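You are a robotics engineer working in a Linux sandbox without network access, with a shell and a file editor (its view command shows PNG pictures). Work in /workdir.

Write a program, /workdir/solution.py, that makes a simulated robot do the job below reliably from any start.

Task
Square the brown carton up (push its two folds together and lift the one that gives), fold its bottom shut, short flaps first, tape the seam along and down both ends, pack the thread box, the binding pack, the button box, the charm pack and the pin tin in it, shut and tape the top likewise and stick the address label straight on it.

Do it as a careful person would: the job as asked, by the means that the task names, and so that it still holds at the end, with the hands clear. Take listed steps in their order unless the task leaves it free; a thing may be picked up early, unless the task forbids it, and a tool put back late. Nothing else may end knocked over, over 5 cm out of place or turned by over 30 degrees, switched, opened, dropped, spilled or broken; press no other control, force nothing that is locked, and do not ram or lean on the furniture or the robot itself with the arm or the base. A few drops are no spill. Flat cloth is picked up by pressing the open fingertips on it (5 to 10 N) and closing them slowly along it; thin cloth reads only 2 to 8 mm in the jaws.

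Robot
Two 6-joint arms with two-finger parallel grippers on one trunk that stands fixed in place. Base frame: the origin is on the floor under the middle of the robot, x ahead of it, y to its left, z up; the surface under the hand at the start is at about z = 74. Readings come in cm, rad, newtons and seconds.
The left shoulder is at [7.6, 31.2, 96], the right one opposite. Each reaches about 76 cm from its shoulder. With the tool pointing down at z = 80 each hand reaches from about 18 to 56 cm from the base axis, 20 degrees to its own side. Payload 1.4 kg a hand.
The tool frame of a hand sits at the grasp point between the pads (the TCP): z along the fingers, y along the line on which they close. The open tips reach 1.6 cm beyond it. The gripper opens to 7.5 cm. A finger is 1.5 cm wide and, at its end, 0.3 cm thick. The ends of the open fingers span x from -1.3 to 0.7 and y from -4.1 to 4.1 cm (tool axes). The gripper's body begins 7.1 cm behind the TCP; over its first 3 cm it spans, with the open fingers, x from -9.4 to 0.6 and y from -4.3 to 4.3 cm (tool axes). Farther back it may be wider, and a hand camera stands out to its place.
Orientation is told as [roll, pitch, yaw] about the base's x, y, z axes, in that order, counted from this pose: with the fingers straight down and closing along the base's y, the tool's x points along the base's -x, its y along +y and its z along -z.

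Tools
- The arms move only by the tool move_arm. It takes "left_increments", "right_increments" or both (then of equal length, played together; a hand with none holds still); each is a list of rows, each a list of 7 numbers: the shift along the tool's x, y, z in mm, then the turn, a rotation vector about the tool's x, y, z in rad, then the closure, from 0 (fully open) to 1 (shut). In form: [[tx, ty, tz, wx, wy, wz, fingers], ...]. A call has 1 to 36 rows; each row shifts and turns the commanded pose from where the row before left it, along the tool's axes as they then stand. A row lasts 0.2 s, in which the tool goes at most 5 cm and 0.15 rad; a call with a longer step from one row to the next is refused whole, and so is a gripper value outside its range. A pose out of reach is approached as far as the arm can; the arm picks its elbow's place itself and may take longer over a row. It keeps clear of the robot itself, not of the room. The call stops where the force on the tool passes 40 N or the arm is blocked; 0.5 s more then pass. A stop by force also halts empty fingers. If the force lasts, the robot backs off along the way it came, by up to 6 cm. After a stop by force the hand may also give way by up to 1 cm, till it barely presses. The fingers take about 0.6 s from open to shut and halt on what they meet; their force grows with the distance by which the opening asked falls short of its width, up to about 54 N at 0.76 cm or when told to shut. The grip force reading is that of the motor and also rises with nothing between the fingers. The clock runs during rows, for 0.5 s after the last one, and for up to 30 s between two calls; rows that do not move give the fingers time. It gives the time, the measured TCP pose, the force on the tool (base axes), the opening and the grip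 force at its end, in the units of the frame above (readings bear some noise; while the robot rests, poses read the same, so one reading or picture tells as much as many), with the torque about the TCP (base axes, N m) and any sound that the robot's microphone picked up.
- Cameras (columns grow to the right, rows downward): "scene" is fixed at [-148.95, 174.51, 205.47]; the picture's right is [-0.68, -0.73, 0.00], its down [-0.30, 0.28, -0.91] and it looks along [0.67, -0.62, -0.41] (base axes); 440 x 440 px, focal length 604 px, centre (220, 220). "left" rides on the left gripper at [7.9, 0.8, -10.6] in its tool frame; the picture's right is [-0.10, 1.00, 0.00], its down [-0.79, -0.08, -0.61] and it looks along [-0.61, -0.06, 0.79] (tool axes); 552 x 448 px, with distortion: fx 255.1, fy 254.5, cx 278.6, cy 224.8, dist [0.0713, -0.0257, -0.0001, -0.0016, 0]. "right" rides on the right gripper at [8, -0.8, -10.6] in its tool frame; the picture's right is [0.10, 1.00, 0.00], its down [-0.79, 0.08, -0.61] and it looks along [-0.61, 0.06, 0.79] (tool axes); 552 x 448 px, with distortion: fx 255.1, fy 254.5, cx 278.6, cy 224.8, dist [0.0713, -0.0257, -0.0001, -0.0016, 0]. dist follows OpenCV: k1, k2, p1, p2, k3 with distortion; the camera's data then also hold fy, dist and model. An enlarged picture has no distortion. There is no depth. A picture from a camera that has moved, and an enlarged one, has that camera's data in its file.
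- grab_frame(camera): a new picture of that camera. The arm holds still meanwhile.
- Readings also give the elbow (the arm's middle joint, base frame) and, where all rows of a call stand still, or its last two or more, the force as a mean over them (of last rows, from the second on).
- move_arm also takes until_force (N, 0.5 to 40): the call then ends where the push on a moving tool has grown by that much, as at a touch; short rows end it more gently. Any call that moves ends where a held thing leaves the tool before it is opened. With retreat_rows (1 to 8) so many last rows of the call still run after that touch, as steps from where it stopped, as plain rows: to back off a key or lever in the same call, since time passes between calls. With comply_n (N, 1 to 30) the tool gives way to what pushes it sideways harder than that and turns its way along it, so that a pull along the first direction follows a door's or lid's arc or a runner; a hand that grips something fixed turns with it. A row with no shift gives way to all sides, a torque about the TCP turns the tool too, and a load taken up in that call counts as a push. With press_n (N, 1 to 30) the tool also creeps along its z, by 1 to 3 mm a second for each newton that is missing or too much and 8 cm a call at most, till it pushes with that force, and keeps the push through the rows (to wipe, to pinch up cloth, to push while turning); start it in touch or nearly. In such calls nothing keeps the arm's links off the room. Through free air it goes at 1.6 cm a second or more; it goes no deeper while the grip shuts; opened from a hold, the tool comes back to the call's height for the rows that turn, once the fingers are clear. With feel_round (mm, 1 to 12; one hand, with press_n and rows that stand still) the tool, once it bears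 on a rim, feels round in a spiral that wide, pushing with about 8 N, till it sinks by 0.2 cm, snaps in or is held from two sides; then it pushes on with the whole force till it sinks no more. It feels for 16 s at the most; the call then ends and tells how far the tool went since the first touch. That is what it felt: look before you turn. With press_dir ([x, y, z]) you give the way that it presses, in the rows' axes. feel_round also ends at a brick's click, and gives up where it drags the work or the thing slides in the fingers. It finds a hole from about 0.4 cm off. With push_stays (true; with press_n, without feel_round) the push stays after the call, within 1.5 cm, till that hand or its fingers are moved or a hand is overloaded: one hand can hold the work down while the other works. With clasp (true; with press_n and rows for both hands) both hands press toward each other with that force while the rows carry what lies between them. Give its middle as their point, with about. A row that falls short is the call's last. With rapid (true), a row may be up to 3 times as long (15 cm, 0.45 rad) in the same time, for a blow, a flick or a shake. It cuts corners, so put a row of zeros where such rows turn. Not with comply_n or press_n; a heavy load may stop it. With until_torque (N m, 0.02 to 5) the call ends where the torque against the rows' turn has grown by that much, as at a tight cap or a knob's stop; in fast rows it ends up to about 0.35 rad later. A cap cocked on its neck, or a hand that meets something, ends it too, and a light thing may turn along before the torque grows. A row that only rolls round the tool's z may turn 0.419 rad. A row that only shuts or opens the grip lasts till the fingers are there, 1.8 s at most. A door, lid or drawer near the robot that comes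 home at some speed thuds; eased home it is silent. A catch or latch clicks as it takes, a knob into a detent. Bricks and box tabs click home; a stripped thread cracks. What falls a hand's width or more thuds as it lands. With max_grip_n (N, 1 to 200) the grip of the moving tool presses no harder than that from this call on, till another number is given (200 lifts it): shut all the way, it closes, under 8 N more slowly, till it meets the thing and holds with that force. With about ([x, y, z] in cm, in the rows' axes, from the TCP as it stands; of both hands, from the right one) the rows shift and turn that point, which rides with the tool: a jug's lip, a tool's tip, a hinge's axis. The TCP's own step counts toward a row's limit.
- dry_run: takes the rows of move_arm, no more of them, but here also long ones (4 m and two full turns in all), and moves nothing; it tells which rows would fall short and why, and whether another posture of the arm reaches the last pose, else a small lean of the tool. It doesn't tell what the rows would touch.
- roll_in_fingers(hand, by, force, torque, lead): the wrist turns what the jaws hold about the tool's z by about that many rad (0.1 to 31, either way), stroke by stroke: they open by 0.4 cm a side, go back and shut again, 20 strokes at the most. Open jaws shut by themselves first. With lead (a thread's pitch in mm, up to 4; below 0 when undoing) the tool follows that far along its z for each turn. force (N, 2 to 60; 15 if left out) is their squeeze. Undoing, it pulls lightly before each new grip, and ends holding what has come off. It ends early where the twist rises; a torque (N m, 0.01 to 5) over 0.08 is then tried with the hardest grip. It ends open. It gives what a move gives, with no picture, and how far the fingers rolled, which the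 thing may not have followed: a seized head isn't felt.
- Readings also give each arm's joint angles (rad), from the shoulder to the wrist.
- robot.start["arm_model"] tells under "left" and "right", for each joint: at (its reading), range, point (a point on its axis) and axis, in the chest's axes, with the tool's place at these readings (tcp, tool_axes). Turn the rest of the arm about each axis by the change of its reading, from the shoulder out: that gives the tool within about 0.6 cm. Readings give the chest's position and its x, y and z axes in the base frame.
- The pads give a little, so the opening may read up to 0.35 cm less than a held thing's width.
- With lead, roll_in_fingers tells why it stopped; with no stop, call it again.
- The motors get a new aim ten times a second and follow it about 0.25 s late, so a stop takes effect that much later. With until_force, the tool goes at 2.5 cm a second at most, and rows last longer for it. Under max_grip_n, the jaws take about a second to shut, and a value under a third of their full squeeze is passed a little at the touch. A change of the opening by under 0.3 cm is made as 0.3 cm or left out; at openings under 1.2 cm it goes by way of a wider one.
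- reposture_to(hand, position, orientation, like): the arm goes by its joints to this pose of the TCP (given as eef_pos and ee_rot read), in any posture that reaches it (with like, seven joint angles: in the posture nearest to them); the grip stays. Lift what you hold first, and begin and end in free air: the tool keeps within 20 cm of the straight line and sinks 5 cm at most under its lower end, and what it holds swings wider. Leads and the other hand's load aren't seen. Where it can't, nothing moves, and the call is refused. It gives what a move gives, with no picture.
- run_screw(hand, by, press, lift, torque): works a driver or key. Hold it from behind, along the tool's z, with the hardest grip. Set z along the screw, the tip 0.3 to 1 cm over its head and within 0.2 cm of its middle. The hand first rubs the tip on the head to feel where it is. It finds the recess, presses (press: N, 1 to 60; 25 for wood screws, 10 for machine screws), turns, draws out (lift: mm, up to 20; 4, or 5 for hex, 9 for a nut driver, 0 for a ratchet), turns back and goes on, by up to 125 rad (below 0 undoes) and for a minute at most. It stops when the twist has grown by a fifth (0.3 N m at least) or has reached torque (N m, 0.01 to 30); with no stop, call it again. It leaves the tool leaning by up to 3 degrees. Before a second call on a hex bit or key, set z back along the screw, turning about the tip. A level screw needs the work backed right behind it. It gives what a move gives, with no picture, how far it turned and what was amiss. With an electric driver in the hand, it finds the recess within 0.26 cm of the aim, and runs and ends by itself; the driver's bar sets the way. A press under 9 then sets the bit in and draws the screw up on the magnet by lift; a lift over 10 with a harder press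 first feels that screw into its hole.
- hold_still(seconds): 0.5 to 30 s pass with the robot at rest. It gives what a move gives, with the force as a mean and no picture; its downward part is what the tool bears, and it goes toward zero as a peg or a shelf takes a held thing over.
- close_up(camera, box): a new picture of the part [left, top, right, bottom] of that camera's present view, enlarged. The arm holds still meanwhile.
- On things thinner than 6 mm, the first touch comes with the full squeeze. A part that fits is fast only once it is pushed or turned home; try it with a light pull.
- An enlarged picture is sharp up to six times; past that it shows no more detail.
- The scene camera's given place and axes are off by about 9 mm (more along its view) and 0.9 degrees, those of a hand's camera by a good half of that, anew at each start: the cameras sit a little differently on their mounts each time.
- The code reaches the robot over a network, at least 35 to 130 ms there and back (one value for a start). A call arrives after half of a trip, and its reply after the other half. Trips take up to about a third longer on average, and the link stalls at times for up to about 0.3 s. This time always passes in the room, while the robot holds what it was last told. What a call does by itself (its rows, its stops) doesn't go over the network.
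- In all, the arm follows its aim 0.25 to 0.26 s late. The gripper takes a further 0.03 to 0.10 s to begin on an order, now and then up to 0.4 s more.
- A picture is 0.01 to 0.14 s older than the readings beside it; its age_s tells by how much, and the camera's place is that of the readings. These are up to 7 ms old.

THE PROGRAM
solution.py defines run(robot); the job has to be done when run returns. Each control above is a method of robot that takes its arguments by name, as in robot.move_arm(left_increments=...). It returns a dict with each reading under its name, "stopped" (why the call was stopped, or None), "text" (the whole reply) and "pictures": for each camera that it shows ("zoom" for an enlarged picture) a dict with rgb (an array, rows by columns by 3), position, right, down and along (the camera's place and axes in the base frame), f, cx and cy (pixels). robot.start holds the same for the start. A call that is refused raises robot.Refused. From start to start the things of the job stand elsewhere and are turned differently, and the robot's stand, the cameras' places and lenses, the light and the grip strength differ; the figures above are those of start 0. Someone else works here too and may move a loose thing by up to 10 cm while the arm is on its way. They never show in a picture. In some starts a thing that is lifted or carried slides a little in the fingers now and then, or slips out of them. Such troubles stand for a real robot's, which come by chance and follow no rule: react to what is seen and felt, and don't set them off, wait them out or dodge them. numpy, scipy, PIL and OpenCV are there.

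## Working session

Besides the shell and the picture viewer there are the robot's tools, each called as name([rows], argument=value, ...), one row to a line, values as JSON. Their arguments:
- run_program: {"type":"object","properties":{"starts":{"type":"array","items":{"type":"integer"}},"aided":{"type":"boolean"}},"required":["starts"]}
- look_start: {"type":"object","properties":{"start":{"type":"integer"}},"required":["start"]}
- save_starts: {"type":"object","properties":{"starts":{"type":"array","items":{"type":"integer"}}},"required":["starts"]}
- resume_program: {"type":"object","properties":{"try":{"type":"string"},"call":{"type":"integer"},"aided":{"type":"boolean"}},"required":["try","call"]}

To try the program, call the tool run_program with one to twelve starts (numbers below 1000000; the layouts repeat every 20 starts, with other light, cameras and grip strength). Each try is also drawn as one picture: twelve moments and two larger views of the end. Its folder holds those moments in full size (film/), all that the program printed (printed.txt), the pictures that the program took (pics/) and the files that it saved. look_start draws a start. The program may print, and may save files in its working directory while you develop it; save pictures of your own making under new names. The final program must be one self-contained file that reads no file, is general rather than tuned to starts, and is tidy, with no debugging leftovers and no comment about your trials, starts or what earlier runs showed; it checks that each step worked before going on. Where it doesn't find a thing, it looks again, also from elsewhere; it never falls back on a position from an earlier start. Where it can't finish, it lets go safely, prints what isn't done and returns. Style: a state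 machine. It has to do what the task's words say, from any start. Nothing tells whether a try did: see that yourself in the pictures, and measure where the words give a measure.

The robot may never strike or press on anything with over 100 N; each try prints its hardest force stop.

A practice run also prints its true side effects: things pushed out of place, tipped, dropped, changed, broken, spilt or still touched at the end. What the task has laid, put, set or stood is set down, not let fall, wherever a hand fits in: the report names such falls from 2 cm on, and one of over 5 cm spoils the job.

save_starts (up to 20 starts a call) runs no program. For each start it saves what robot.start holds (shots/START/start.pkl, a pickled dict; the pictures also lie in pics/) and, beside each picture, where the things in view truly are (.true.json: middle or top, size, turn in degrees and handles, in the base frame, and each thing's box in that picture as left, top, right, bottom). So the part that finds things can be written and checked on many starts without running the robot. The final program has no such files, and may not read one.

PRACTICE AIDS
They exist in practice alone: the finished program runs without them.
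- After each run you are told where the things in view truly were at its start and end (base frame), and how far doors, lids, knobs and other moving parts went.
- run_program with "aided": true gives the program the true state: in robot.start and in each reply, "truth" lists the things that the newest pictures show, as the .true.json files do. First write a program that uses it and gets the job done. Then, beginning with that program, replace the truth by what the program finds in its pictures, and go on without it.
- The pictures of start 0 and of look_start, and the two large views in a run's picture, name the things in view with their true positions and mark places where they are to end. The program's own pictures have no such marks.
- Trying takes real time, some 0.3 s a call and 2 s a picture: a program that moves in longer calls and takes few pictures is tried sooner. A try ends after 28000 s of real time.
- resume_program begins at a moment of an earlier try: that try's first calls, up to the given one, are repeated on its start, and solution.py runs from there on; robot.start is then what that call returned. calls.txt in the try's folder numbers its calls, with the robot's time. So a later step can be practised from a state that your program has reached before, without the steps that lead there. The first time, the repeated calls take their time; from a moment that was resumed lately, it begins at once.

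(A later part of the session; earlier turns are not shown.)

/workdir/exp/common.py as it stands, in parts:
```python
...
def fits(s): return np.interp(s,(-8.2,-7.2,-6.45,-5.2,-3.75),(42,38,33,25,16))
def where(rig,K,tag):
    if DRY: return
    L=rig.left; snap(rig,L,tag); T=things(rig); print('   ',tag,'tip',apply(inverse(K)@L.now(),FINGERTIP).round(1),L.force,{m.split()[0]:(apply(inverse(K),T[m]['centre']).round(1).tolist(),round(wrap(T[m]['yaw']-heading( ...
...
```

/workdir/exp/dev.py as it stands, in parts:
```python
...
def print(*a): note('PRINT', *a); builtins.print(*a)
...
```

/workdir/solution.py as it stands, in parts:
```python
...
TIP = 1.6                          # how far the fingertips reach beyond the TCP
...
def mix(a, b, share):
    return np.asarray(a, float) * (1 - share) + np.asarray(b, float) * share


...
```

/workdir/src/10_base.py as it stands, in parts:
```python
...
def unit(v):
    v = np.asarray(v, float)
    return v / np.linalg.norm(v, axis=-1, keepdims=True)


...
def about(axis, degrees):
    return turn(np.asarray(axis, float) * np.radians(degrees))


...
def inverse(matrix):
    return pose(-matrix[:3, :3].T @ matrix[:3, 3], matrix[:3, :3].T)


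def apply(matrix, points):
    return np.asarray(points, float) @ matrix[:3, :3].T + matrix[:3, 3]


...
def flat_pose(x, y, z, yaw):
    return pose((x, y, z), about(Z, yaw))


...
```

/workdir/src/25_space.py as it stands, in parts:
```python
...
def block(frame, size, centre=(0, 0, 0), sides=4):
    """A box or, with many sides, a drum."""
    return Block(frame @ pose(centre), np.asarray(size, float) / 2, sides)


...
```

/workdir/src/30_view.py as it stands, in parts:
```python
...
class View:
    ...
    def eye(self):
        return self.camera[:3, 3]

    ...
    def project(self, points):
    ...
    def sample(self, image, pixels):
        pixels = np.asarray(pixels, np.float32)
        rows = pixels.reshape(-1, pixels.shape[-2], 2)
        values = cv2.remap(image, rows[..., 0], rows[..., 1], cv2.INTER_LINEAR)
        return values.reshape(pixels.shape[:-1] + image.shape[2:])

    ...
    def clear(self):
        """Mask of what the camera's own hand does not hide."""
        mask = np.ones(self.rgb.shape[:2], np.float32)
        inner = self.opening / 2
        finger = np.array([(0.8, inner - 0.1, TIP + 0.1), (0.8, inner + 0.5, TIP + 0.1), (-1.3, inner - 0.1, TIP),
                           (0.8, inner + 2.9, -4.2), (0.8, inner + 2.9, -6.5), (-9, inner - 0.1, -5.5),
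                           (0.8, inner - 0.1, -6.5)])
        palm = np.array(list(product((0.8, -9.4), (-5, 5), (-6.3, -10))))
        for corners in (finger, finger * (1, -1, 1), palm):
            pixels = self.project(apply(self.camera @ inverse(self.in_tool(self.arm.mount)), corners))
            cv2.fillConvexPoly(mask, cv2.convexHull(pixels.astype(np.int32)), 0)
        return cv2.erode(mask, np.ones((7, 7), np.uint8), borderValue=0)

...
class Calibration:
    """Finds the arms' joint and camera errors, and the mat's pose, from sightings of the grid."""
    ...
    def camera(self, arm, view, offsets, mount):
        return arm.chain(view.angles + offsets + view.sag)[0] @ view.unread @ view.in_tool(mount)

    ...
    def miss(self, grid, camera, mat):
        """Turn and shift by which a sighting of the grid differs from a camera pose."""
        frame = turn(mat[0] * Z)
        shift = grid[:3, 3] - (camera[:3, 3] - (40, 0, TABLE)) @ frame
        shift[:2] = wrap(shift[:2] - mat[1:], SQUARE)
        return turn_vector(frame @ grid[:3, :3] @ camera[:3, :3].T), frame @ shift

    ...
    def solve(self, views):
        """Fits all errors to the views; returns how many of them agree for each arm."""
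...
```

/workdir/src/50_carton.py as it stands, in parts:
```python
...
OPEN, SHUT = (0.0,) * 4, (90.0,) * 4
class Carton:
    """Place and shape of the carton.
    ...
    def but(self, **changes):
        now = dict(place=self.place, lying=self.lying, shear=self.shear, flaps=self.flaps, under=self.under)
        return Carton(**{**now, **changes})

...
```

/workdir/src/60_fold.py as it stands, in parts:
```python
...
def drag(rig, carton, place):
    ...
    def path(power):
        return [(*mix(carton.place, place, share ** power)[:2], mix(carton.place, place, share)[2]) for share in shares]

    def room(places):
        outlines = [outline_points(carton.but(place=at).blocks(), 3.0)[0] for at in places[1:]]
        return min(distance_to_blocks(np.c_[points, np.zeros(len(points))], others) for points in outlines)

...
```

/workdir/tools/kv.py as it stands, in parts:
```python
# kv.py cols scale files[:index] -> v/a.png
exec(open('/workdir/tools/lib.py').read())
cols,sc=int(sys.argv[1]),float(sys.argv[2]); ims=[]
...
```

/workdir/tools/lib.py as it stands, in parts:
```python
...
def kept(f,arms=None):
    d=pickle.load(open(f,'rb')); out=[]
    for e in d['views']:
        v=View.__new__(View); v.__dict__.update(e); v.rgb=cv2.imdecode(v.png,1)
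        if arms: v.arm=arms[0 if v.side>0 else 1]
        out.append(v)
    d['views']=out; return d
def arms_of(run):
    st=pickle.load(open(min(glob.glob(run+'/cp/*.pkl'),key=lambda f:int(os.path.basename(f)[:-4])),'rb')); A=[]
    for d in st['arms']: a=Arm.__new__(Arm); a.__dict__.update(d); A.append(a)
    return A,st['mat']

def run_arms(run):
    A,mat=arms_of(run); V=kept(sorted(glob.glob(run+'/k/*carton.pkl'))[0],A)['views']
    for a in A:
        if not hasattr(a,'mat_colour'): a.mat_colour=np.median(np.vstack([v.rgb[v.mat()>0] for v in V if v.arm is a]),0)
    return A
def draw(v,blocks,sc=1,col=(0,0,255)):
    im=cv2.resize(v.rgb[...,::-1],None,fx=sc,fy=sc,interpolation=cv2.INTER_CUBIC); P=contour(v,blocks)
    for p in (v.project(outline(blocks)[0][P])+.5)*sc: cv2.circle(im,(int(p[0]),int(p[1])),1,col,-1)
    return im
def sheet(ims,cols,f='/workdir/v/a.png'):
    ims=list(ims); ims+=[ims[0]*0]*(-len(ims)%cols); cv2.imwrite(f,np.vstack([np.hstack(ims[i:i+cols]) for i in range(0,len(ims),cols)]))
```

View /workdir/v/a.png

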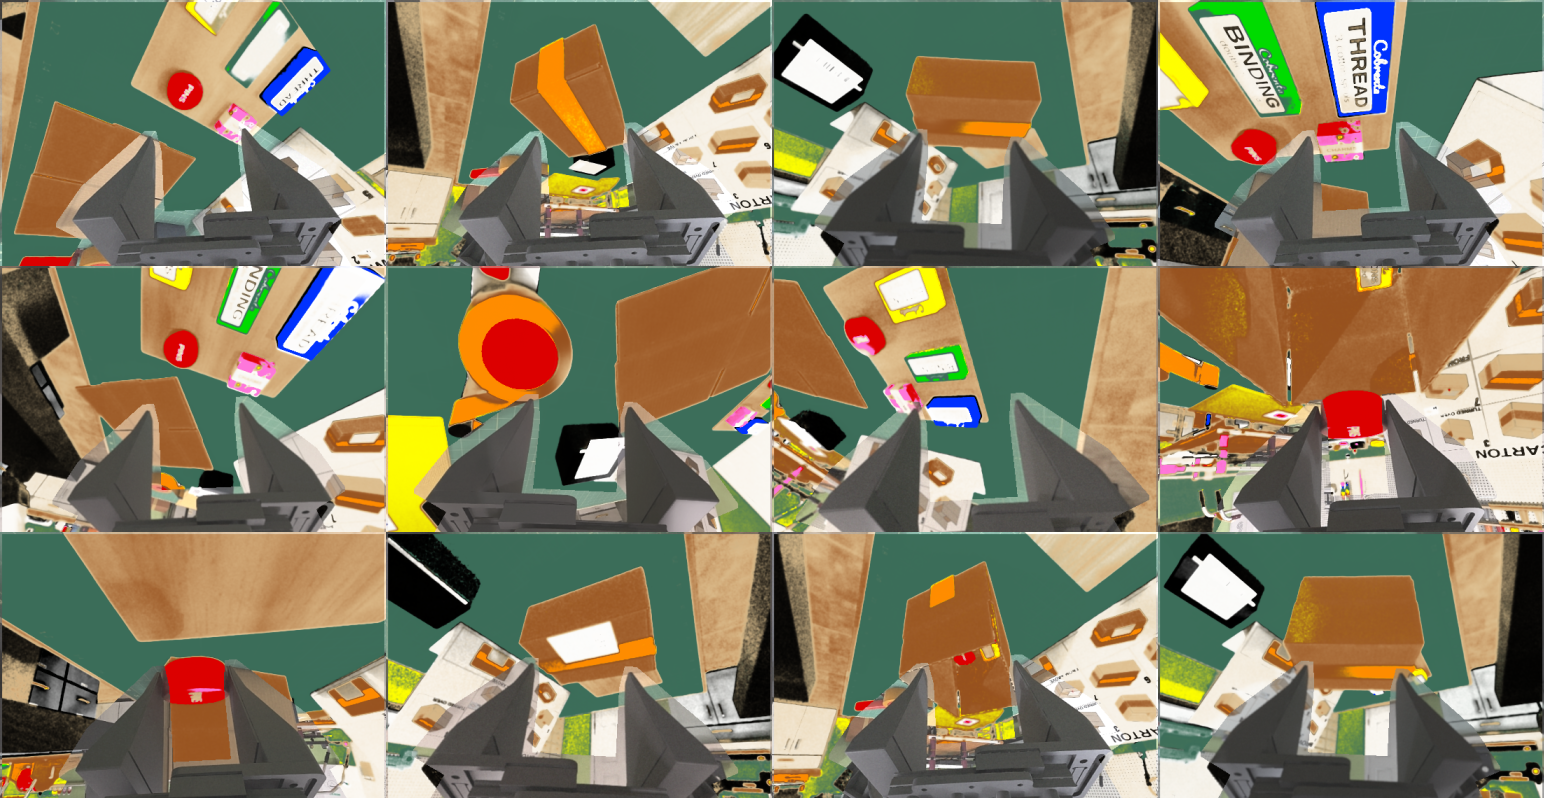

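```bash
cd /workdir && python3 - <<'E'
s=open('src/30_view.py').read()
a=s.index("        finger = np.array([(0.8, inner"); b=s.index("        for corners in (finger,")
s=s[:a]+'''        finger = np.array([(0.7, inner, TIP), (0.7, inner + 0.4, TIP), (-1.3, inner, TIP), (0.6, inner + 2.4, -4.4),
                           (0.6, inner + 2.4, -6.5), (-9, inner, -5.8), (0.6, inner, -6.5)])
        palm = np.array(list(product((0.6, -9.4), (-4.6, 4.6), (-6.7, -10))))
'''+s[b:]
open('src/30_view.py','w').write(s)
E
cat > src/55_sight.py <<'E'


# ---------------------------------------------------------------- fitting shapes to pictures

@lru_cache(maxsize=None)
def prism(half, sides):
    """A block's faces (normal, distance) and points on its edges, each with the two faces that meet there."""
    angles = np.arange(sides) * 2 * np.pi / sides
    normals = np.vstack([np.c_[np.cos(angles), np.sin(angles), 0 * angles], Z, -Z])
    distances = np.linalg.norm(normals * half, axis=1)
    corners = np.c_[np.cos(angles + np.pi / sides), np.sin(angles + np.pi / sides), 0 * angles]
    corners *= np.array(half) / np.cos(np.pi / sides)
    spacing, up, points, faces = max(0.4, max(half) / 10), half[2] * Z, [], []
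    for side, corner in enumerate(corners):
        for start, end, other in ((corner - up, corner + up, (side + 1) % sides),
                                  (corners[side - 1] + up, corner + up, sides),
                                  (corners[side - 1] - up, corner - up, sides + 1)):
            count = int(np.linalg.norm(end - start) / spacing + 0.5)
            points += [mix(start, end, (index + 0.5) / count) for index in range(count)]
            faces += [(side, other)] * count
    return normals, distances, np.array(points), np.array(faces)


def form(solid):
    return prism(tuple(solid.half), solid.sides)


def outline(blocks):
    return np.vstack([apply(solid.frame, form(solid)[2]) for solid in blocks])


def hidden(eye, points, blocks):
    """Which points lie behind or within a block."""
    covered = np.zeros(len(points), bool)
    for solid in blocks:
        normals, distances = form(solid)[:2]
        back = inverse(solid.frame)
        start = normals @ apply(back, eye) - distances + 0.03
        rates = apply(back, points) @ normals.T - distances + 0.03 - start + 1e-9
        crossings = -start / rates
        enters, leaves = np.where(rates < 0, crossings, 0).max(1), np.where(rates > 0, crossings, 1).min(1)
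        covered |= enters < leaves
    return covered


def contour(view, blocks, screens=()):
    """Which points of the outline show as a block's border, and the outward normals there in the picture."""
    borders, outward, lengthwise = [], [], []
    for solid in blocks:
        normals, distances, _, faces = form(solid)
        facing = normals @ apply(inverse(solid.frame), view.eye) > distances
        first, second = normals[faces.T] @ solid.frame[:3, :3].T
        borders.append(facing[faces[:, 0]] != facing[faces[:, 1]])
        outward.append(first + second)
        lengthwise.append(unit(np.cross(first, second)))
    points, outward, lengthwise = outline(blocks), np.vstack(outward), np.vstack(lengthwise)
    shown = np.flatnonzero(np.concatenate(borders) & (view.sample(view.clear, view.project(points)) > 0.99))
    shown = shown[~hidden(view.eye, points[shown], [*blocks, *screens])]
    pixels, aside, ahead = (view.project(points[shown] + 0.05 * step) for step in (0, outward[shown], lengthwise[shown]))
    normals = unit((ahead - pixels)[:, ::-1] * (1, -1) + 1e-9)
    return shown, normals * np.sign(((aside - pixels) * normals).sum(1, keepdims=True))


class Sight:
    """Looks for things of certain colours in a few views."""

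    STEPS = np.linspace(-3, 3, 25)

    def __init__(self, views, colours, screens=()):
        self.views, self.screens = views, screens
        self.shares = [view.share(colours) for view in views]

    def votes(self, points):
        """For each view 1 where a point shows in the colours, -1 where it does not, and 0 where it is out of sight."""
        votes = []
        for view, share in zip(self.views, self.shares):
            pixels = view.project(points)
            votes.append(view.sample(view.clear * (2 * share - 1), pixels))
        return np.array(votes)

    def search(self, blocks, centre, reach, yaws, step):
        """The place (x, y, yaw) where most of a shape shows in the colours and least of the ground round it."""
        skin = np.vstack([apply(solid.frame, form(solid)[2] * (1 - np.minimum(0.5 * step / solid.half, 1)))
                          for solid in blocks])
        skin = skin[::1 + len(skin) // 250]
        angles = np.radians(np.arange(0, 360, 6))
        directions = np.c_[np.cos(angles), np.sin(angles), 0 * angles]
        foot = skin[skin[:, 2] < skin[:, 2].min() + 1.5]
        middle = foot.mean(0)
        spokes = (((foot - middle) @ directions.T).max(0) + 2 * step) / np.maximum(directions @ directions.T, 1e-3)
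        ring = middle + directions * spokes.min(1, keepdims=True)
        ring[:, 2] = outline(blocks)[:, 2].min()
        levels, layer = np.unique(np.round(np.r_[skin[:, 2], ring[:, 2]] / step), return_inverse=True)
        count, rim = int(reach / step), int(np.abs(np.linalg.norm(np.vstack([skin, ring])[:, :2], axis=1)).max() / step) + 2
        ticks = np.arange(-count - rim, count + rim + 1) * step
        votes = self.votes(np.stack(np.meshgrid(levels * step, centre[0] + ticks, centre[1] + ticks,
                                                indexing="ij"), -1)[..., [1, 2, 0]])
        filled = votes.sum(0) / (np.abs(votes).sum(0) + 0.5)
        free = np.maximum(-votes.min(0), filled * -1)
        best = -np.inf, None
        for yaw in yaws:
            cells = np.round(np.vstack([skin, ring]) @ about(Z, yaw).T / step).astype(int) + rim
            parts = [(filled if index < len(skin) else free)[level, x:x + 2 * count + 1, y:y + 2 * count + 1]
                     for index, (level, (x, y, _)) in enumerate(zip(layer, cells))]
            score = sum(parts[:len(skin)]) / len(skin) + 0.4 * sum(parts[len(skin):]) / len(ring)
            if score.max() > best[0]:
                best = score.max(), np.array(np.unravel_index(score.argmax(), score.shape)), yaw
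        return np.array([*(np.asarray(centre[:2]) + (best[1] - count) * step), best[2]])

    def edges(self, blocks, scale, only=None):
        """For each view: the points of the outline that show, their normals, and the nearest edge's pixel and strength."""
        points, found = outline(blocks), []
        for view, share in zip(self.views, self.shares):
            shown, normals = contour(view, blocks, self.screens)
            if only is not None:
                shown, normals = shown[only[shown]], normals[only[shown]]
            if len(shown) == 0:
                continue
            pixels = view.project(points[shown])
            width = np.maximum(scale * view.focal[0] / np.linalg.norm(points[shown] - view.eye, axis=1), 1.5)
            line = pixels[:, None] + (width[:, None] * self.STEPS)[..., None] * normals[:, None]
            after, before = (view.sample(np.dstack([view.tones, share]), line + side * normals[:, None]) for side in (1, -1))
            change = after - before
            signal = 1.5 * np.linalg.norm(change[..., :3], axis=2) + 0.7 * np.maximum(-change[..., 3], 0)
            signal *= (view.sample(view.clear, line) > 0.99) * np.exp(-self.STEPS ** 2 / 4)
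            weights = signal ** 4 + 1e-12
            offset = weights @ self.STEPS / weights.sum(1)
            strength = signal.max(1) ** 2 / (signal.max(1) ** 2 + 0.06)
            found.append((view, shown, normals, pixels + (offset * width)[:, None] * normals, strength, width))
        return found

    def match(self, blocks, scale=0.15, only=None):
        """How many points of the outline show, and the share of them that lie on edges."""
        strengths = np.concatenate([[], *(edge[4] for edge in self.edges(blocks, scale, only))])
        return len(strengths), strengths.sum() / (len(strengths) + 5)

    def fit(self, shape, values, spread, scales=(0.6, 0.4, 0.3, 0.2, 0.15, 0.1, 0.1)):
        """Changes the values of a shape till its outline lies on the pictures' edges."""
        first, values, spread = np.array(values, float), np.array(values, float), np.array(spread, float)
        for scale in scales:
            nudged = np.array([outline(shape(values + 0.01 * step)) for step in (0 * spread, *np.diag(spread))])
            normal, pull = np.eye(len(values)), (first - values) / spread
            for view, shown, normals, targets, strength, width in self.edges(shape(values), scale):
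                misses = ((targets - view.project(nudged[:, shown])) * normals).sum(2) / width
                slopes = (misses[0] - misses[1:]) / 0.01
                weighted = slopes * strength / (1 + misses[0] ** 2)
                normal, pull = normal + weighted @ slopes.T, pull + weighted @ misses[0]
            values = values + np.linalg.solve(normal, pull) * spread
        return values


# ---------------------------------------------------------------- finding things

BROWN = {"card": 1.0, "tape": 1.0, "yellow": 0.7, "wood": 0.5}
TABLE_MIDDLE, TABLE_REACH = (45.0, 0.0), 62.0


def find_flat(sight, shape, level, centre, reach, yaws, step):
    """The frame of a thing that rests on a level surface, and how well it fits."""
    def blocks(place):
        return shape(flat_pose(*place[:2], level, place[2]))

    place = sight.search(blocks((0, 0, 0)), centre, reach, yaws, step)
    place = sight.fit(blocks, place, (1, 1, 8 if len(yaws) > 1 else 0.01))
    return flat_pose(*place[:2], level, place[2]), sight.match(blocks(place))


def fit_carton(sight, guess, reach, turn_by):
    """The carton that is most like a guess and fits the views, and how well it does."""
    def carton(values):
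        return guess.but(place=values[:3], shear=values[3], flaps=values[4:])

    yaws = guess.place[2] + np.arange(-turn_by, turn_by + 1, 4)
    place = sight.search(guess.but(place=(0, 0, 0)).blocks(), guess.place, reach, yaws, 1.0)
    values = np.r_[place, guess.shear, guess.flaps]
    flat = guess.shear > 80
    spread = (1.5, 1.5, 6, 0.3 if flat else 6, *[0.01] * 4)
    values = sight.fit(lambda v: carton(v).blocks(), values, spread, (1.0, 0.7, 0.5, 0.35, 0.25))
    if not guess.lying:
        owner = np.concatenate([[index] * len(form(solid)[2]) for index, solid in enumerate(guess.blocks())])
        for flap in (2, 3, 0, 1):
            def merit(degrees):
                changed = np.where(np.arange(8) == 4 + flap, degrees, values)
                count, share = sight.match(carton(changed).blocks(), 0.2, owner == 4 + flap)
                return (count * share + 4) / (count + 10) - 0.0015 * abs(degrees - guess.flaps[flap])
            values[4 + flap] = max(np.arange(-12, 112, 3), key=merit)
        spread = (*spread[:4], 3, 3, 3, 3)
    values = sight.fit(lambda v: carton(v).blocks(), values, spread, (0.25, 0.15, 0.1, 0.1))
    return carton(values), sight.match(carton(values).blocks())
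E
sed -i 's/outline_points(carton.but(place=at).blocks(), 3.0)\[0\]/outline(carton.but(place=at).blocks())/' src/60_fold.py
python3 - <<'E'
s=open('/workdir/tools/lib.py').read()
s=s.replace("P=contour(v,blocks)","P=contour(v,blocks)[0]").replace("outline(blocks)[0][P]","outline(blocks)[P]")
s+='''
def carton_of(d): c=Carton.__new__(Carton); c.__dict__.update(d); return c
def tell(c): return '%s %s sh %.0f fl %s'%('L' if c.lying else 'S',c.place.round(1),c.shear,c.flaps.round())
'''
open('/workdir/tools/lib.py','w').write(s)
E
cat > /tmp/t5.py <<'E'
exec(open('/workdir/tools/lib.py').read())
ims=[]
for s in sys.argv[1:]:
    run=f'/workdir/runs/060_start{s}'; A=run_arms(run)
    for k,f in enumerate(sorted(glob.glob(run+'/k/*carton.pkl'))):
        d=kept(f,A); g,t=carton_of(d['guess']),carton_of(d['true']); t0=time.time()
        c,q=fit_carton(Sight(d['views'],BROWN),g,*((14,48) if k==0 else (12,32)))
        print(s,os.path.basename(f)[:3],tell(t),'| err',c.place-t.place,'sh %.0f'%(c.shear-t.shear),(c.flaps-t.flaps).round(),'q %d %.2f'%q,'%.1fs'%(time.time()-t0))
        if k>1: ims+=[cv2.resize(draw(v,c.blocks())[:330,60:500],None,fx=.87,fy=.87) for v in d['views']]
sheet(ims[:16],4)
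E
python3 /tmp/t5.py 16
```

```text
16 021 L [ 39.5 -16.5  90. ] sh 88 fl [ 0. -0.  0.  0.] | err [ 0.4   0.12 -0.26] sh -1 [0. 0. 0. 0.] q 2211 0.62 1.4s
16 040 L [ 39.5 -16.5  90. ] sh 88 fl [ 0. -0.  0.  0.] | err [ 0.37 -0.01 -0.31] sh -2 [ 0.  0. -0. -0.] q 515 0.62 0.3s
16 058 L [39.7 -7.9 90.6] sh -1 fl [-0. -0.  0.  0.] | err [0.39 0.21 0.19] sh 2 [ 0. -0.  0. -0.] q 540 0.61 0.2s
16 073 S [ 43.9  -9.2 144.6] sh 6 fl [ 0. -0.  0. -0.] | err [ 0.1  -0.69 -3.21] sh -3 [  1.  -7.  -0. -10.] q 580 0.54 2.3s
16 095 S [ 42.8  -9.3 146.1] sh 1 fl [91. 94. -1. -1.] | err [ 0.62  0.27 -0.63] sh 0 [-3. -2.  1.  0.] q 568 0.67 2.4s
16 136 S [ 43.   -9.6 146.4] sh 2 fl [91. 94. 51. 52.] | err [ 0.63  0.04 -0.78] sh 1 [-4. -3. -3.  1.] q 479 0.73 2.3s
16 197 S [ 43.6  -9.9 148.7] sh 2 fl [91. 94. 90. 90.] | err [0.77 0.36 0.94] sh 3 [-76. -33. -48.  18.] q 454 0.61 2.3s
16 212 L [38.  -8.6 85.8] sh -2 fl [-0. -0.  0.  1.] | err [ 0.46  0.22 -0.03] sh 2 [ 0.  0.  0. -1.] q 412 0.67 0.3s
16 228 S [ 42.3  -7.1 149.7] sh -2 fl [-0. -0.  1. -1.] | err [ 0.46  0.37 -0.58] sh -1 [ 0.  1. -0.  0.] q 506 0.69 2.5s
16 321 S [ 42.1  -7.2 149.8] sh -2 fl [-0. -0.  1. -1.] | err [ 0.39  0.33 -0.14] sh -1 [ 1.  1. -0. -0.] q 517 0.69 2.3s
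16 334 S [ 43.9  -9.2 145.3] sh -2 fl [-0. -0.  1.  0.] | err [ 0.58  0.32 -0.8 ] sh 1 [ 0.  1. -1.  0.] q 483 0.74 2.5s
16 356 S [ 43.   -9.4 146. ] sh -2 fl [83. 86.  0.  0.] | err [ 0.52  0.31 -0.85] sh 0 [-1.  1.  0.  0.] q 458 0.72 2.5s
16 404 S [ 42.7  -9.6 146.2] sh -0 fl [88. 88. 51. 51.] | err [ 0.64  0.22 -0.5 ] sh 1 [ 2.  3. -0.  3.] q 394 0.83 2.6s
16 464 S [ 42.7  -9.5 146. ] sh -0 fl [90. 90. 90. 90.] | err [ 0.62  0.21 -0.61] sh 1 [ 18. -66.  -0.  26.] q 428 0.73 2.3s
16 481 S [ 41.9  -4.2 167.1] sh -0 fl [90. 90. 90. 90.] | err [0.44 0.27 0.25] sh 0 [-69. -47. -16.  17.] q 453 0.66 2.3s
16 522 S [ 41.9  -4.2 166.8] sh -0 fl [90. 90. 90. 90.] | err [0.4  0.28 0.14] sh -0 [-85. -47.   3. -12.] q 484 0.65 2.3s
```

View /workdir/v/a.png

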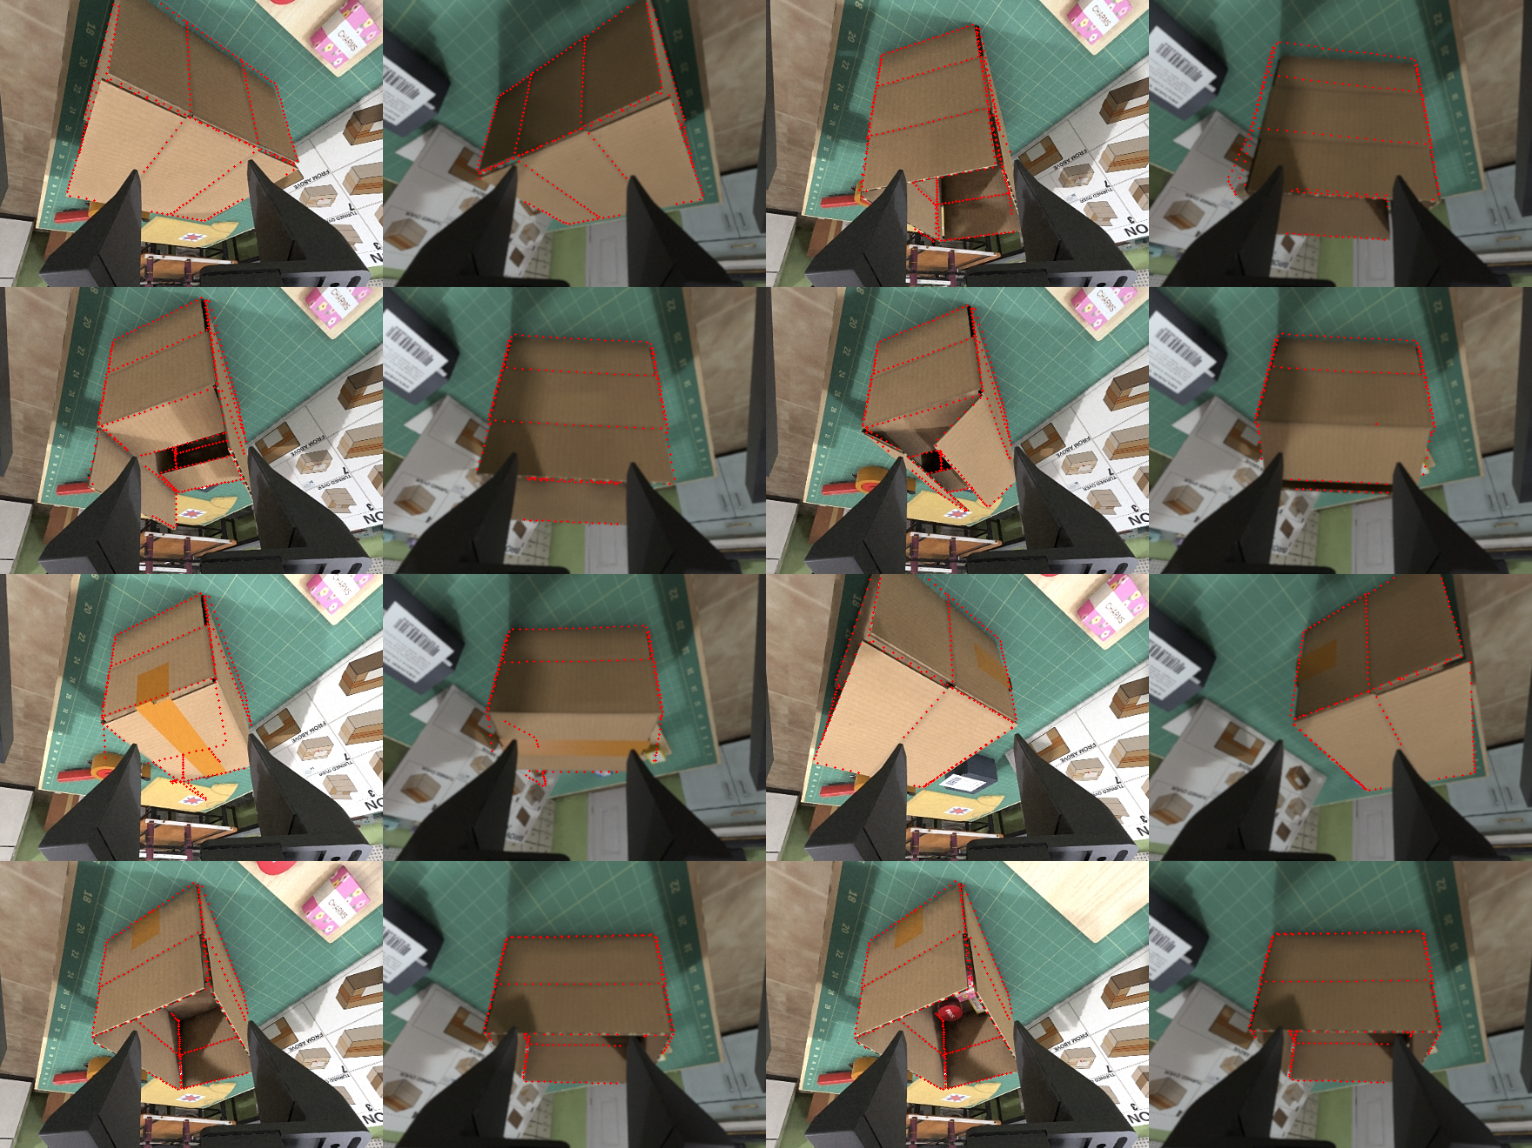

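```bash
cd /workdir && python3 - <<'E'
s=open('src/55_sight.py').read()
a=s.index("def contour("); b=s.index("class Sight:")
s=s[:a]+'''def contour(view, blocks, screens=()):
    """Which points of the outline show as a block's border, their outward normals in the picture,
    and whether they border the whole shape."""
    borders, outward, lengthwise = [], [], []
    for solid in blocks:
        normals, distances, _, faces = form(solid)
        facing = normals @ apply(inverse(solid.frame), view.eye) > distances
        first, second = normals[faces.T] @ solid.frame[:3, :3].T
        borders.append(facing[faces[:, 0]] != facing[faces[:, 1]])
        outward.append(first + second)
        lengthwise.append(unit(np.cross(first, second)))
    points, outward, lengthwise = outline(blocks), np.vstack(outward), np.vstack(lengthwise)
    shown = np.flatnonzero(np.concatenate(borders) & (view.sample(view.clear, view.project(points)) > 0.99))
    shown = shown[~hidden(view.eye, points[shown], [*blocks, *screens])]
    points = points[shown]
    aside = unit(np.cross(points - view.eye, lengthwise[shown]))
    aside *= np.sign((aside * outward[shown]).sum(1, keepdims=True))
    pixels, beside, ahead = (view.project(points + 0.05 * step) for step in (0, aside, lengthwise[shown]))
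    normals = unit((ahead - pixels)[:, ::-1] * (1, -1) + 1e-9)
    normals *= np.sign(((beside - pixels) * normals).sum(1, keepdims=True))
    return shown, normals, ~hidden(view.eye, mix(view.eye, points + 0.3 * aside, 3), blocks)


'''+s[b:]
a=s.index("    def edges("); b=s.index("# ---------------------------------------------------------------- finding things")
s=s[:a]+'''    def edges(self, blocks, scale, only=None):
        """For each view, the edges that lie next to the outer outline or to some chosen points of the outline."""
        points, found = outline(blocks), []
        for view, share in zip(self.views, self.shares):
            shown, normals, outer = contour(view, blocks, self.screens)
            used = outer if only is None else only[shown]
            if not used.any():
                continue
            shown, normals, outer = shown[used], normals[used], outer[used]
            pixels = view.project(points[shown])
            width = np.maximum(scale * view.focal[0] / np.linalg.norm(points[shown] - view.eye, axis=1), 1.5)
            line = pixels[:, None] + (width[:, None] * self.STEPS)[..., None] * normals[:, None]
            layers = np.dstack([view.tones, share])
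            change = view.sample(layers, line + normals[:, None]) - view.sample(layers, line - normals[:, None])
            signal = 1.5 * np.linalg.norm(change[..., :3], axis=2) + outer[:, None] * np.maximum(-change[..., 3], 0)
            signal *= (view.sample(view.clear, line) > 0.99) * np.exp(-self.STEPS ** 2 / 4)
            weights = signal ** 4 + 1e-12
            targets = pixels + (weights @ self.STEPS / weights.sum(1) * width)[:, None] * normals
            found.append((view, shown, normals, targets, 1 - 1 / (1 + (signal.max(1) / 0.3) ** 2), width))
        return found

    def match(self, blocks, scale=0.12, only=None):
        """How many points of the outline show, and the share of them that lie on edges."""
        strengths = np.concatenate([[], *(edge[4] for edge in self.edges(blocks, scale, only))])
        return len(strengths), strengths.sum() / (len(strengths) + 3)

    def fit(self, shape, values, spread, scales=(0.6, 0.4, 0.3, 0.2, 0.15, 0.1, 0.1), only=None):
        """Changes the values of a shape till its outline lies on the pictures' edges."""
        first, values, spread = np.array(values, float), np.array(values, float), np.array(spread, float)
        for scale in scales:
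            nudged = np.array([outline(shape(values + 0.01 * step)) for step in (0 * spread, *np.diag(spread))])
            normal, pull = np.eye(len(values)), (first - values) / spread
            for view, shown, normals, targets, strength, width in self.edges(shape(values), scale, only):
                misses = ((targets - view.project(nudged[:, shown])) * normals).sum(2) / width
                slopes = (misses[0] - misses[1:]) / 0.01
                weighted = slopes * strength / (1 + misses[0] ** 2)
                normal, pull = normal + weighted @ slopes.T, pull + weighted @ misses[0]
            values = values + np.linalg.solve(normal, pull) * spread
        return values


'''+s[b:]
a=s.index("def fit_carton(")
s=s[:a]+'''def fit_carton(sight, guess, reach, turn_by):
    """The carton that is most like a guess and fits the views, and how well it does."""
    def carton(values):
        return guess.but(place=values[:3], shear=values[3], flaps=values[4:])

    def blocks(values):
        return carton(values).blocks()

    yaws = guess.place[2] + np.arange(-turn_by, turn_by + 1, 4)
    found = sight.search(guess.but(place=(0, 0, 0)).blocks(), guess.place, reach, yaws, 1.0)
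    spread = (1.5, 1.5, 6, 0.02 if guess.shear > 80 else 6, *[0.01] * 4)
    fits = [sight.fit(blocks, np.r_[place, guess.shear, guess.flaps], spread, (1.2, 0.9, 0.7, 0.5, 0.35, 0.25, 0.15))
            for place in (found, guess.place)]
    values = max(fits, key=lambda values: sight.match(blocks(values))[1])
    owner = np.concatenate([[index] * len(form(solid)[2]) for index, solid in enumerate(guess.blocks())])
    if not guess.lying and guess.flaps[2] < SHUT[2]:
        for flap in (2, 3, 0, 1):
            def merit(degrees):
                count, share = sight.match(blocks(np.where(np.arange(8) == 4 + flap, degrees, values)), 0.2, owner == 4 + flap)
                return (count * share + 4) / (count + 10) - 0.0015 * abs(degrees - guess.flaps[flap])
            values[4 + flap] = max(np.arange(-9, 112, 4), key=merit)
        spread = (*spread[:4], 3, 3, 3, 3)
    values = sight.fit(blocks, values, spread, (0.2, 0.12, 0.1), owner >= 0)
    return carton(values), sight.match(blocks(values))
'''
open('src/55_sight.py','w').write(s)
E
(python3 /tmp/t5.py 16 9 > /tmp/o1 &  python3 /tmp/t5.py 5 2 > /tmp/o2; wait); cat /tmp/o1 /tmp/o2 | sed 's/\[ */[/g; s/  */ /g; s/\. / /g; s/\.\]/]/g'
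```

```text
16 021 L [39.5 -16.5 90 ] sh 88 fl [0 -0 0 0] | err [0.42 0.14 -0.22] sh -0 [0 0 0 0] q 1216 0.92 2.7s
16 040 L [39.5 -16.5 90 ] sh 88 fl [0 -0 0 0] | err [0.47 -0.08 -0.39] sh -0 [-0 0 -0 -0] q 253 0.86 0.5s
16 058 L [39.7 -7.9 90.6] sh -1 fl [-0 -0 0 0] | err [0.38 0.33 -0.19] sh 1 [-0 0 -0 -0] q 252 0.80 0.5s
16 073 S [43.9 -9.2 144.6] sh 6 fl [0 -0 0 -0] | err [0.64 0.13 -0.68] sh 2 [1 -0 0 -6] q 308 0.84 1.7s
16 095 S [42.8 -9.3 146.1] sh 1 fl [91 94 -1 -1] | err [0.64 0.26 -0.56] sh 1 [-3 -3 1 0] q 266 0.85 2.1s
16 136 S [43 -9.6 146.4] sh 2 fl [91 94 51 52] | err [0.61 0.04 -0.89] sh 1 [-4 -2 -3 1] q 271 0.80 1.9s
16 197 S [43.6 -9.9 148.7] sh 2 fl [91 94 90 90] | err [0.67 0.28 -0.07] sh 2 [-1 -4 -0 -0] q 284 0.79 0.5s
16 212 L [38 -8.6 85.8] sh -2 fl [-0 -0 0 1] | err [0.45 -0.07 -0.04] sh -0 [0 0 -0 -1] q 251 0.80 0.5s
16 228 S [42.3 -7.1 149.7] sh -2 fl [-0 -0 1 -1] | err [0.57 0.31 -0.51] sh 0 [-0 1 -1 0] q 243 0.89 2.0s
16 321 S [42.1 -7.2 149.8] sh -2 fl [-0 -0 1 -1] | err [0.55 0.29 -0.52] sh 1 [-0 1 -1 0] q 243 0.89 1.6s
16 334 S [43.9 -9.2 145.3] sh -2 fl [-0 -0 1 0] | err [0.57 0.3 -0.56] sh 1 [-0 1 -1 -0] q 257 0.89 1.6s
16 356 S [43 -9.4 146 ] sh -2 fl [83 86 0 0] | err [0.53 0.29 -0.77] sh 1 [-1 1 0 0] q 233 0.89 1.7s
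16 404 S [42.7 -9.6 146.2] sh -0 fl [88 88 51 51] | err [0.63 0.21 -0.46] sh 1 [3 4 -0 2] q 235 0.90 1.8s
16 464 S [42.7 -9.5 146 ] sh -0 fl [90 90 90 90] | err [0.59 0.23 -0.59] sh 1 [-0 -0 -0 -0] q 276 0.89 0.5s
16 481 S [41.9 -4.2 167.1] sh -0 fl [90 90 90 90] | err [0.47 0.29 0.14] sh 0 [0 0 -0 -0] q 255 0.88 0.5s
16 522 S [41.9 -4.2 166.8] sh -0 fl [90 90 90 90] | err [0.43 0.25 0.11] sh 0 [0 0 0 0] q 256 0.88 0.5s
9 021 L [40.3 -13.2 120.3] sh 88 fl [0 -0 0 0] | err [-1.85 -1.18 -0.73] sh 0 [-0 -0 -0 -0] q 1049 0.52 2.4s
9 040 L [40.2 -13.2 120.3] sh 88 fl [0 -0 0 0] | err [-1.63 -1.62 -0.83] sh -0 [-0 -0 0 -0] q 238 0.61 0.5s
9 060 L [40.3 -13.2 116.3] sh 88 fl [0 -0 0 0] | err [-1.82 -1.51 -1.2 ] sh 0 [-0 -0 -0 -0] q 250 0.64 0.5s
9 080 L [40.2 -13.2 115.9] sh 88 fl [0 -0 0 0] | err [-1.8 -1.5 -1.05] sh -0 [-0 -0 0 -0] q 250 0.63 0.5s
9 100 L [40 -13.3 115.4] sh 88 fl [0 -0 0 0] | err [-1.82 -1.45 -1.04] sh 0 [-0 -0 0 -0] q 249 0.63 0.5s
9 120 L [40 -13.3 115.5] sh 88 fl [0 -0 0 0] | err [-1.82 -1.47 -1.14] sh 0 [-0 -0 0 -0] q 249 0.63 0.6s
5 021 L [39.1 -13.3 55.6] sh 88 fl [0 -0 0 0] | err [-0.01 -0.09 -0.28] sh -0 [-0 -0 0 -0] q 1042 0.90 2.7s
5 040 L [39.1 -13.3 55.6] sh 88 fl [0 -0 0 0] | err [-0 -0.01 -0.72] sh -0 [-0 0 0 -0] q 243 0.88 0.5s
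5 059 L [39.4 -16.1 89.2] sh 88 fl [0 0 0 0] | err [-0.18 -0.32 -0.76] sh -0 [-0 0 -0 -0] q 247 0.88 0.5s
5 077 L [39.4 -6.9 90 ] sh -1 fl [0 0 0 0] | err [-0.26 -0.08 -0.94] sh 0 [-0 0 0 -0] q 243 0.87 0.4s
5 093 S [44.4 -8.8 146.2] sh 6 fl [0 0 0 -1] | err [-0 -0.04 -0.87] sh 1 [1 -1 -0 -1] q 291 0.85 1.9s
5 115 S [43.6 -9.4 146.7] sh 0 fl [91 91 -0 -1] | err [0.06 0.07 -0.9 ] sh 0 [-1 0 0 1] q 262 0.87 1.8s
5 155 S [43.9 -9.1 147.1] sh 2 fl [91 91 51 51] | err [0.12 -0.03 -1.18] sh 0 [-3 -1 -1 1] q 272 0.85 1.8s
5 217 S [44.9 -9.4 150 ] sh 2 fl [91 91 90 90] | err [0.07 -0.09 -0.7 ] sh 0 [-1 -1 -0 -0] q 281 0.87 0.4s
5 233 L [40.7 -8.7 90.2] sh -2 fl [-0 0 0 0] | err [-0.17 -0.18 -0.35] sh 1 [0 0 0 -0] q 261 0.85 0.4s
5 249 S [43.2 -7.1 151.1] sh -2 fl [-0 0 1 -0] | err [0.11 -0.03 -0.72] sh 0 [-0 1 -1 -0] q 242 0.89 1.8s
5 341 S [43.2 -7.1 151.1] sh -2 fl [-0 0 1 -0] | err [0.1 -0.04 -0.67] sh 0 [0 1 -1 -0] q 243 0.89 1.7s
5 355 S [44.4 -8.6 146.1] sh -2 fl [-0 0 1 -0] | err [0.07 -0.04 -0.63] sh 0 [-0 1 -0 -0] q 250 0.89 1.7s
5 377 S [44 -8.8 147.6] sh -2 fl [91 86 0 -0] | err [0.05 -0.07 -1.05] sh 0 [-88 1 0 -0] q 252 0.87 1.7s
5 418 S [43.6 -9 149.4] sh -2 fl [91 89 51 51] | err [0.16 -0.13 -0.7 ] sh 1 [-0 1 0 2] q 228 0.90 1.8s
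5 478 S [43.7 -9.1 149.2] sh -2 fl [91 90 90 90] | err [0.11 -0.1 -0.55] sh 1 [-1 -0 -0 -0] q 267 0.89 0.5s
5 497 S [42.1 -4.4 168.9] sh -2 fl [91 90 90 90] | err [0.1 -0.08 -0.4 ] sh 0 [0 -0 -0 -0] q 261 0.89 0.5s
5 538 S [42.1 -4.4 168.8] sh -2 fl [91 90 90 90] | err [0.08 -0.08 -0.52] sh 0 [0 0 -0 0] q 262 0.88 0.5s
2 021 L [39.5 -17.2 72.8] sh 88 fl [0 -0 0 0] | err [-0.6 -0.47 0.26] sh -0 [-0 -0 0 0] q 1022 0.61 2.4s
2 040 L [39.5 -17.2 72.8] sh 88 fl [0 -0 0 0] | err [0.45 -0.9 -5.01] sh 0 [0 -0 -0 0] q 259 0.57 0.5s
2 056 L [39.1 -16 86.5] sh 88 fl [0 -0 0 0] | err [1.15 -0.92 -2.9 ] sh -0 [0 0 -0 -0] q 241 0.54 0.5s
2 074 L [39.8 -6.2 84.1] sh -1 fl [0 0 0 0] | err [-0.69 -0.92 -0.42] sh -0 [0 0 -0 -0] q 233 0.58 0.5s
2 089 S [45.9 -8.7 144 ] sh 6 fl [0 0 0 -1] | err [-0.91 -1.53 -2.84] sh -3 [2 -1 -1 -3] q 316 0.59 2.1s
2 102 S [45.1 -7.9 145.4] sh 6 fl [0 0 0 -0] | err [-0.7 -1.46 0.39] sh -2 [1 -1 -1 -4] q 298 0.58 1.8s
2 116 S [44.9 -7.7 145.5] sh 6 fl [0 0 0 0] | err [-0.72 -1.46 0.49] sh -2 [2 -1 -5 -9] q 295 0.60 1.8s
2 130 S [44.7 -7.8 145.4] sh 7 fl [0 0 0 1] | err [-0.7 -1.47 0.57] sh -2 [0 -1 -2 -9] q 309 0.58 1.8s
2 143 S [44.8 -7.6 145.5] sh 8 fl [0 0 0 1] | err [-0.69 -1.46 0.21] sh -2 [0 -2 -2 -10] q 309 0.58 1.9s
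```

```bash
cd /workdir && cat > /tmp/t6.py <<'E'
exec(open('/workdir/tools/lib.py').read())
for s in (16,5,9,2):
    run=f'/workdir/runs/060_start{s}'; A=run_arms(run); d=kept(run+'/k/021_carton.pkl',A); g,t=carton_of(d['guess']),carton_of(d['true'])
    st=start(s); print(s,'chest',st['chest position'],st['chest axes'][0],[a.base for a in A])
    for a in A:
        c,q=fit_carton(Sight([v for v in d['views'] if v.arm is a],BROWN),g,14,48); print('  ',a.name,c.place-t.place,q,'j1 off %.2f'%np.degrees(a.offsets[0]))
E
python3 /tmp/t6.py
```

```text
16 chest [0.01, -0.02, 96.0] [1.0, -0.0002, 0.0] [array([ 6.01, 29.98, 96.  ]), array([  6.01, -30.02,  96.  ])]
   left [ 0.44  0.13 -0.18] (590, np.float64(0.932407645913843)) j1 off -0.11
   right [ 0.41  0.15 -0.24] (626, np.float64(0.8971956477445715)) j1 off -0.74
5 chest [-0.02, -0.02, 96.0] [1.0, -0.0002, 0.0] [array([ 5.98, 29.98, 96.  ]), array([  5.98, -30.02,  96.  ])]
   left [ 0.04 -0.1  -0.36] (487, np.float64(0.9080342166277827)) j1 off 0.48
   right [-0.06 -0.07 -0.08] (556, np.float64(0.8818566036778827)) j1 off -0.13
9 chest [-0.02, 0.0, 95.99] [1.0, -0.0002, 0.0] [array([ 5.98, 30.  , 95.99]), array([  5.98, -30.  ,  95.99])]
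   left [-2.23 -0.53 -1.1 ] (523, np.float64(0.9083966857580178)) j1 off 0.91
   right [ 0.19 -0.49 -0.98] (557, np.float64(0.9047659324748175)) j1 off -0.53
2 chest [0.01, -0.0, 96.01] [1.0, -0.0002, 0.0] [array([ 6.01, 30.  , 96.01]), array([  6.01, -30.  ,  96.01])]
   left [-0.9  -0.71 -0.88] (528, np.float64(0.8996578661510949)) j1 off -0.09
   right [ 1.64 -0.74 -0.63] (513, np.float64(0.8953923177580501)) j1 off -1.18
```

```bash
cd /workdir && cat > /tmp/t7.py <<'E'
exec(open('/workdir/tools/lib.py').read())
noise=np.array([0.004,0.004,0.0025,0.08,0.08,0.09])
for s in (16,5,9,2):
    run=f'/workdir/runs/060_start{s}'; A=run_arms(run); cal=Calibration(A); V=kept(run+'/k/021_carton.pkl',A)['views']; sp=np.r_[cal.JOINT_SPREAD,cal.MOUNT_SPREAD]
    for a in A:
        S=[v for v in V if v.arm is a and v.grid is not None]; mat=np.array([0,1.33,.65])
        def M(x,m=mat): return np.array([np.concatenate(cal.miss(v.grid,cal.camera(a,v,x[:6],x[6:12]),m)) for v in S])
        o=least_squares(lambda x:np.r_[(M(x)[:,[0,1,2,5]]/noise[[0,1,2,5]]).ravel(),x/sp],np.zeros(12),x_scale=sp); 
        print(s,a.name,'xy misses after the turn-only fit',M(o.x)[:,3].round(1),M(o.x)[:,4].round(1))
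        o=least_squares(lambda x:np.r_[(M(x)/noise).ravel(),x/sp],o.x,x_scale=sp); print('     cost %.1f'%(2*o.cost),np.degrees(o.x[:6]),o.x[9:],'was',np.degrees(a.offsets),a.mount[3:],'cost %.1f'%(np.sum((M(np.r_[a.offsets,a.mount],arms_of(run)[1])/noise)**2)+np.sum((np.r_[a.offsets,a.mount]/sp)**2)))
E
python3 /tmp/t7.py
```

```text
16 left xy misses after the turn-only fit [-0.6 -0.8 -0.7 -0.7 -0.5 -0.6 -0.6] [-0.4 -0.3 -0.  -0.3 -0.6 -0.4 -0.4]
     cost 82.4 [ 0.11 -1.69  1.11 -2.07 -0.69 -4.2 ] [ 0.11 -0.29 -0.99] was [-0.11 -0.97 -0.12 -1.81 -0.55 -4.65] [ 0.07 -0.23 -0.88] cost 27.5
16 right xy misses after the turn-only fit [-0.5 -0.5 -0.5 -0.3 -0.2 -0.5] [-0.2 -0.4 -0.1 -0.1 -0.2 -0.3]
     cost 54.5 [-1.19 -0.98 -0.03 -1.21 -3.01 -0.52] [ 0.44 -0.21 -0.31] was [-0.74 -0.44 -0.62 -1.2  -2.97  0.12] [ 0.49 -0.25 -0.34] cost 24.8
5 left xy misses after the turn-only fit [-0.3 -0.3 -0.5 -0.2 -0.1 -0.1 -0.2] [-0.4 -0.3 -0.3 -0.4 -0.4 -0.2 -0.3]
     cost 33.7 [ 0.29 -1.08  0.4  -1.21  0.31 -2.69] [-0.14 -0.02  0.16] was [ 0.48 -0.87  0.03 -1.14  0.36 -2.87] [-0.16 -0.01  0.2 ] cost 25.3
5 right xy misses after the turn-only fit [0.3 0.4 0.2 0.5 0.4 0.4 0.4] [-0.   0.2  0.3  0.2 -0.  -0.1  0. ]
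     cost 33.5 [ 0.14 -0.19 -0.84  0.15 -0.84 -2.86] [-0.13 -0.07 -0.06] was [-0.13 -0.54 -0.36  0.15 -0.87 -2.77] [-0.12 -0.06 -0.06] cost 24.5
9 left xy misses after the turn-only fit [-1.2 -1.3 -1.2 -1.2 -1.  -1.1 -1.2] [-0.3 -0.2 -0.  -0.3 -0.6 -0.4 -0.2]
     cost 202.8 [-0.08 -2.38  2.81  2.29  0.73  2.67] [ 0.72  0.01 -0.5 ] was [ 0.91 -0.79  0.67  2.51  1.    2.57] [ 0.68  0.06 -0.49] cost 28.3
9 right xy misses after the turn-only fit [0.3 0.3 0.3 0.4 0.3 0.2] [0.1 0.3 0.4 0.1 0.1 0. ]
     cost 28.0 [ 0.47 -0.37 -0.3  -0.51  0.3  -0.77] [-0.05 -0.07 -0.15] was [-0.53 -0.62  0.01 -0.49  0.27 -0.73] [-0.04 -0.07 -0.13] cost 23.5
2 left xy misses after the turn-only fit [0.3 0.4 0.3 0.4 0.2 0.3] [0.4 0.3 0.2 0.3 0.6 0.4]
     cost 32.8 [-1.22 -0.68 -0.3  -0.08 -2.47  0.34] [-0.29 -0.02  0.53] was [-0.09 -0.86  0.11 -0.25 -2.54  0.49] [-0.26 -0.06  0.46] cost 20.7
2 right xy misses after the turn-only fit [-1.1 -1.1  1.2 -1.2 -1.2 -1.  -1.1] [ 0.1  0.2  0.4  0.3 -0.1 -0.2 -0. ]
     cost 731.1 [ 0.68 -1.65  0.46 -3.19 -0.24  0.06] [-0.36 -0.77  0.59] was [-1.18 -0.59 -0.83 -3.21 -0.06 -0.48] [-0.91 -0.08  0.7 ] cost 28.8
```

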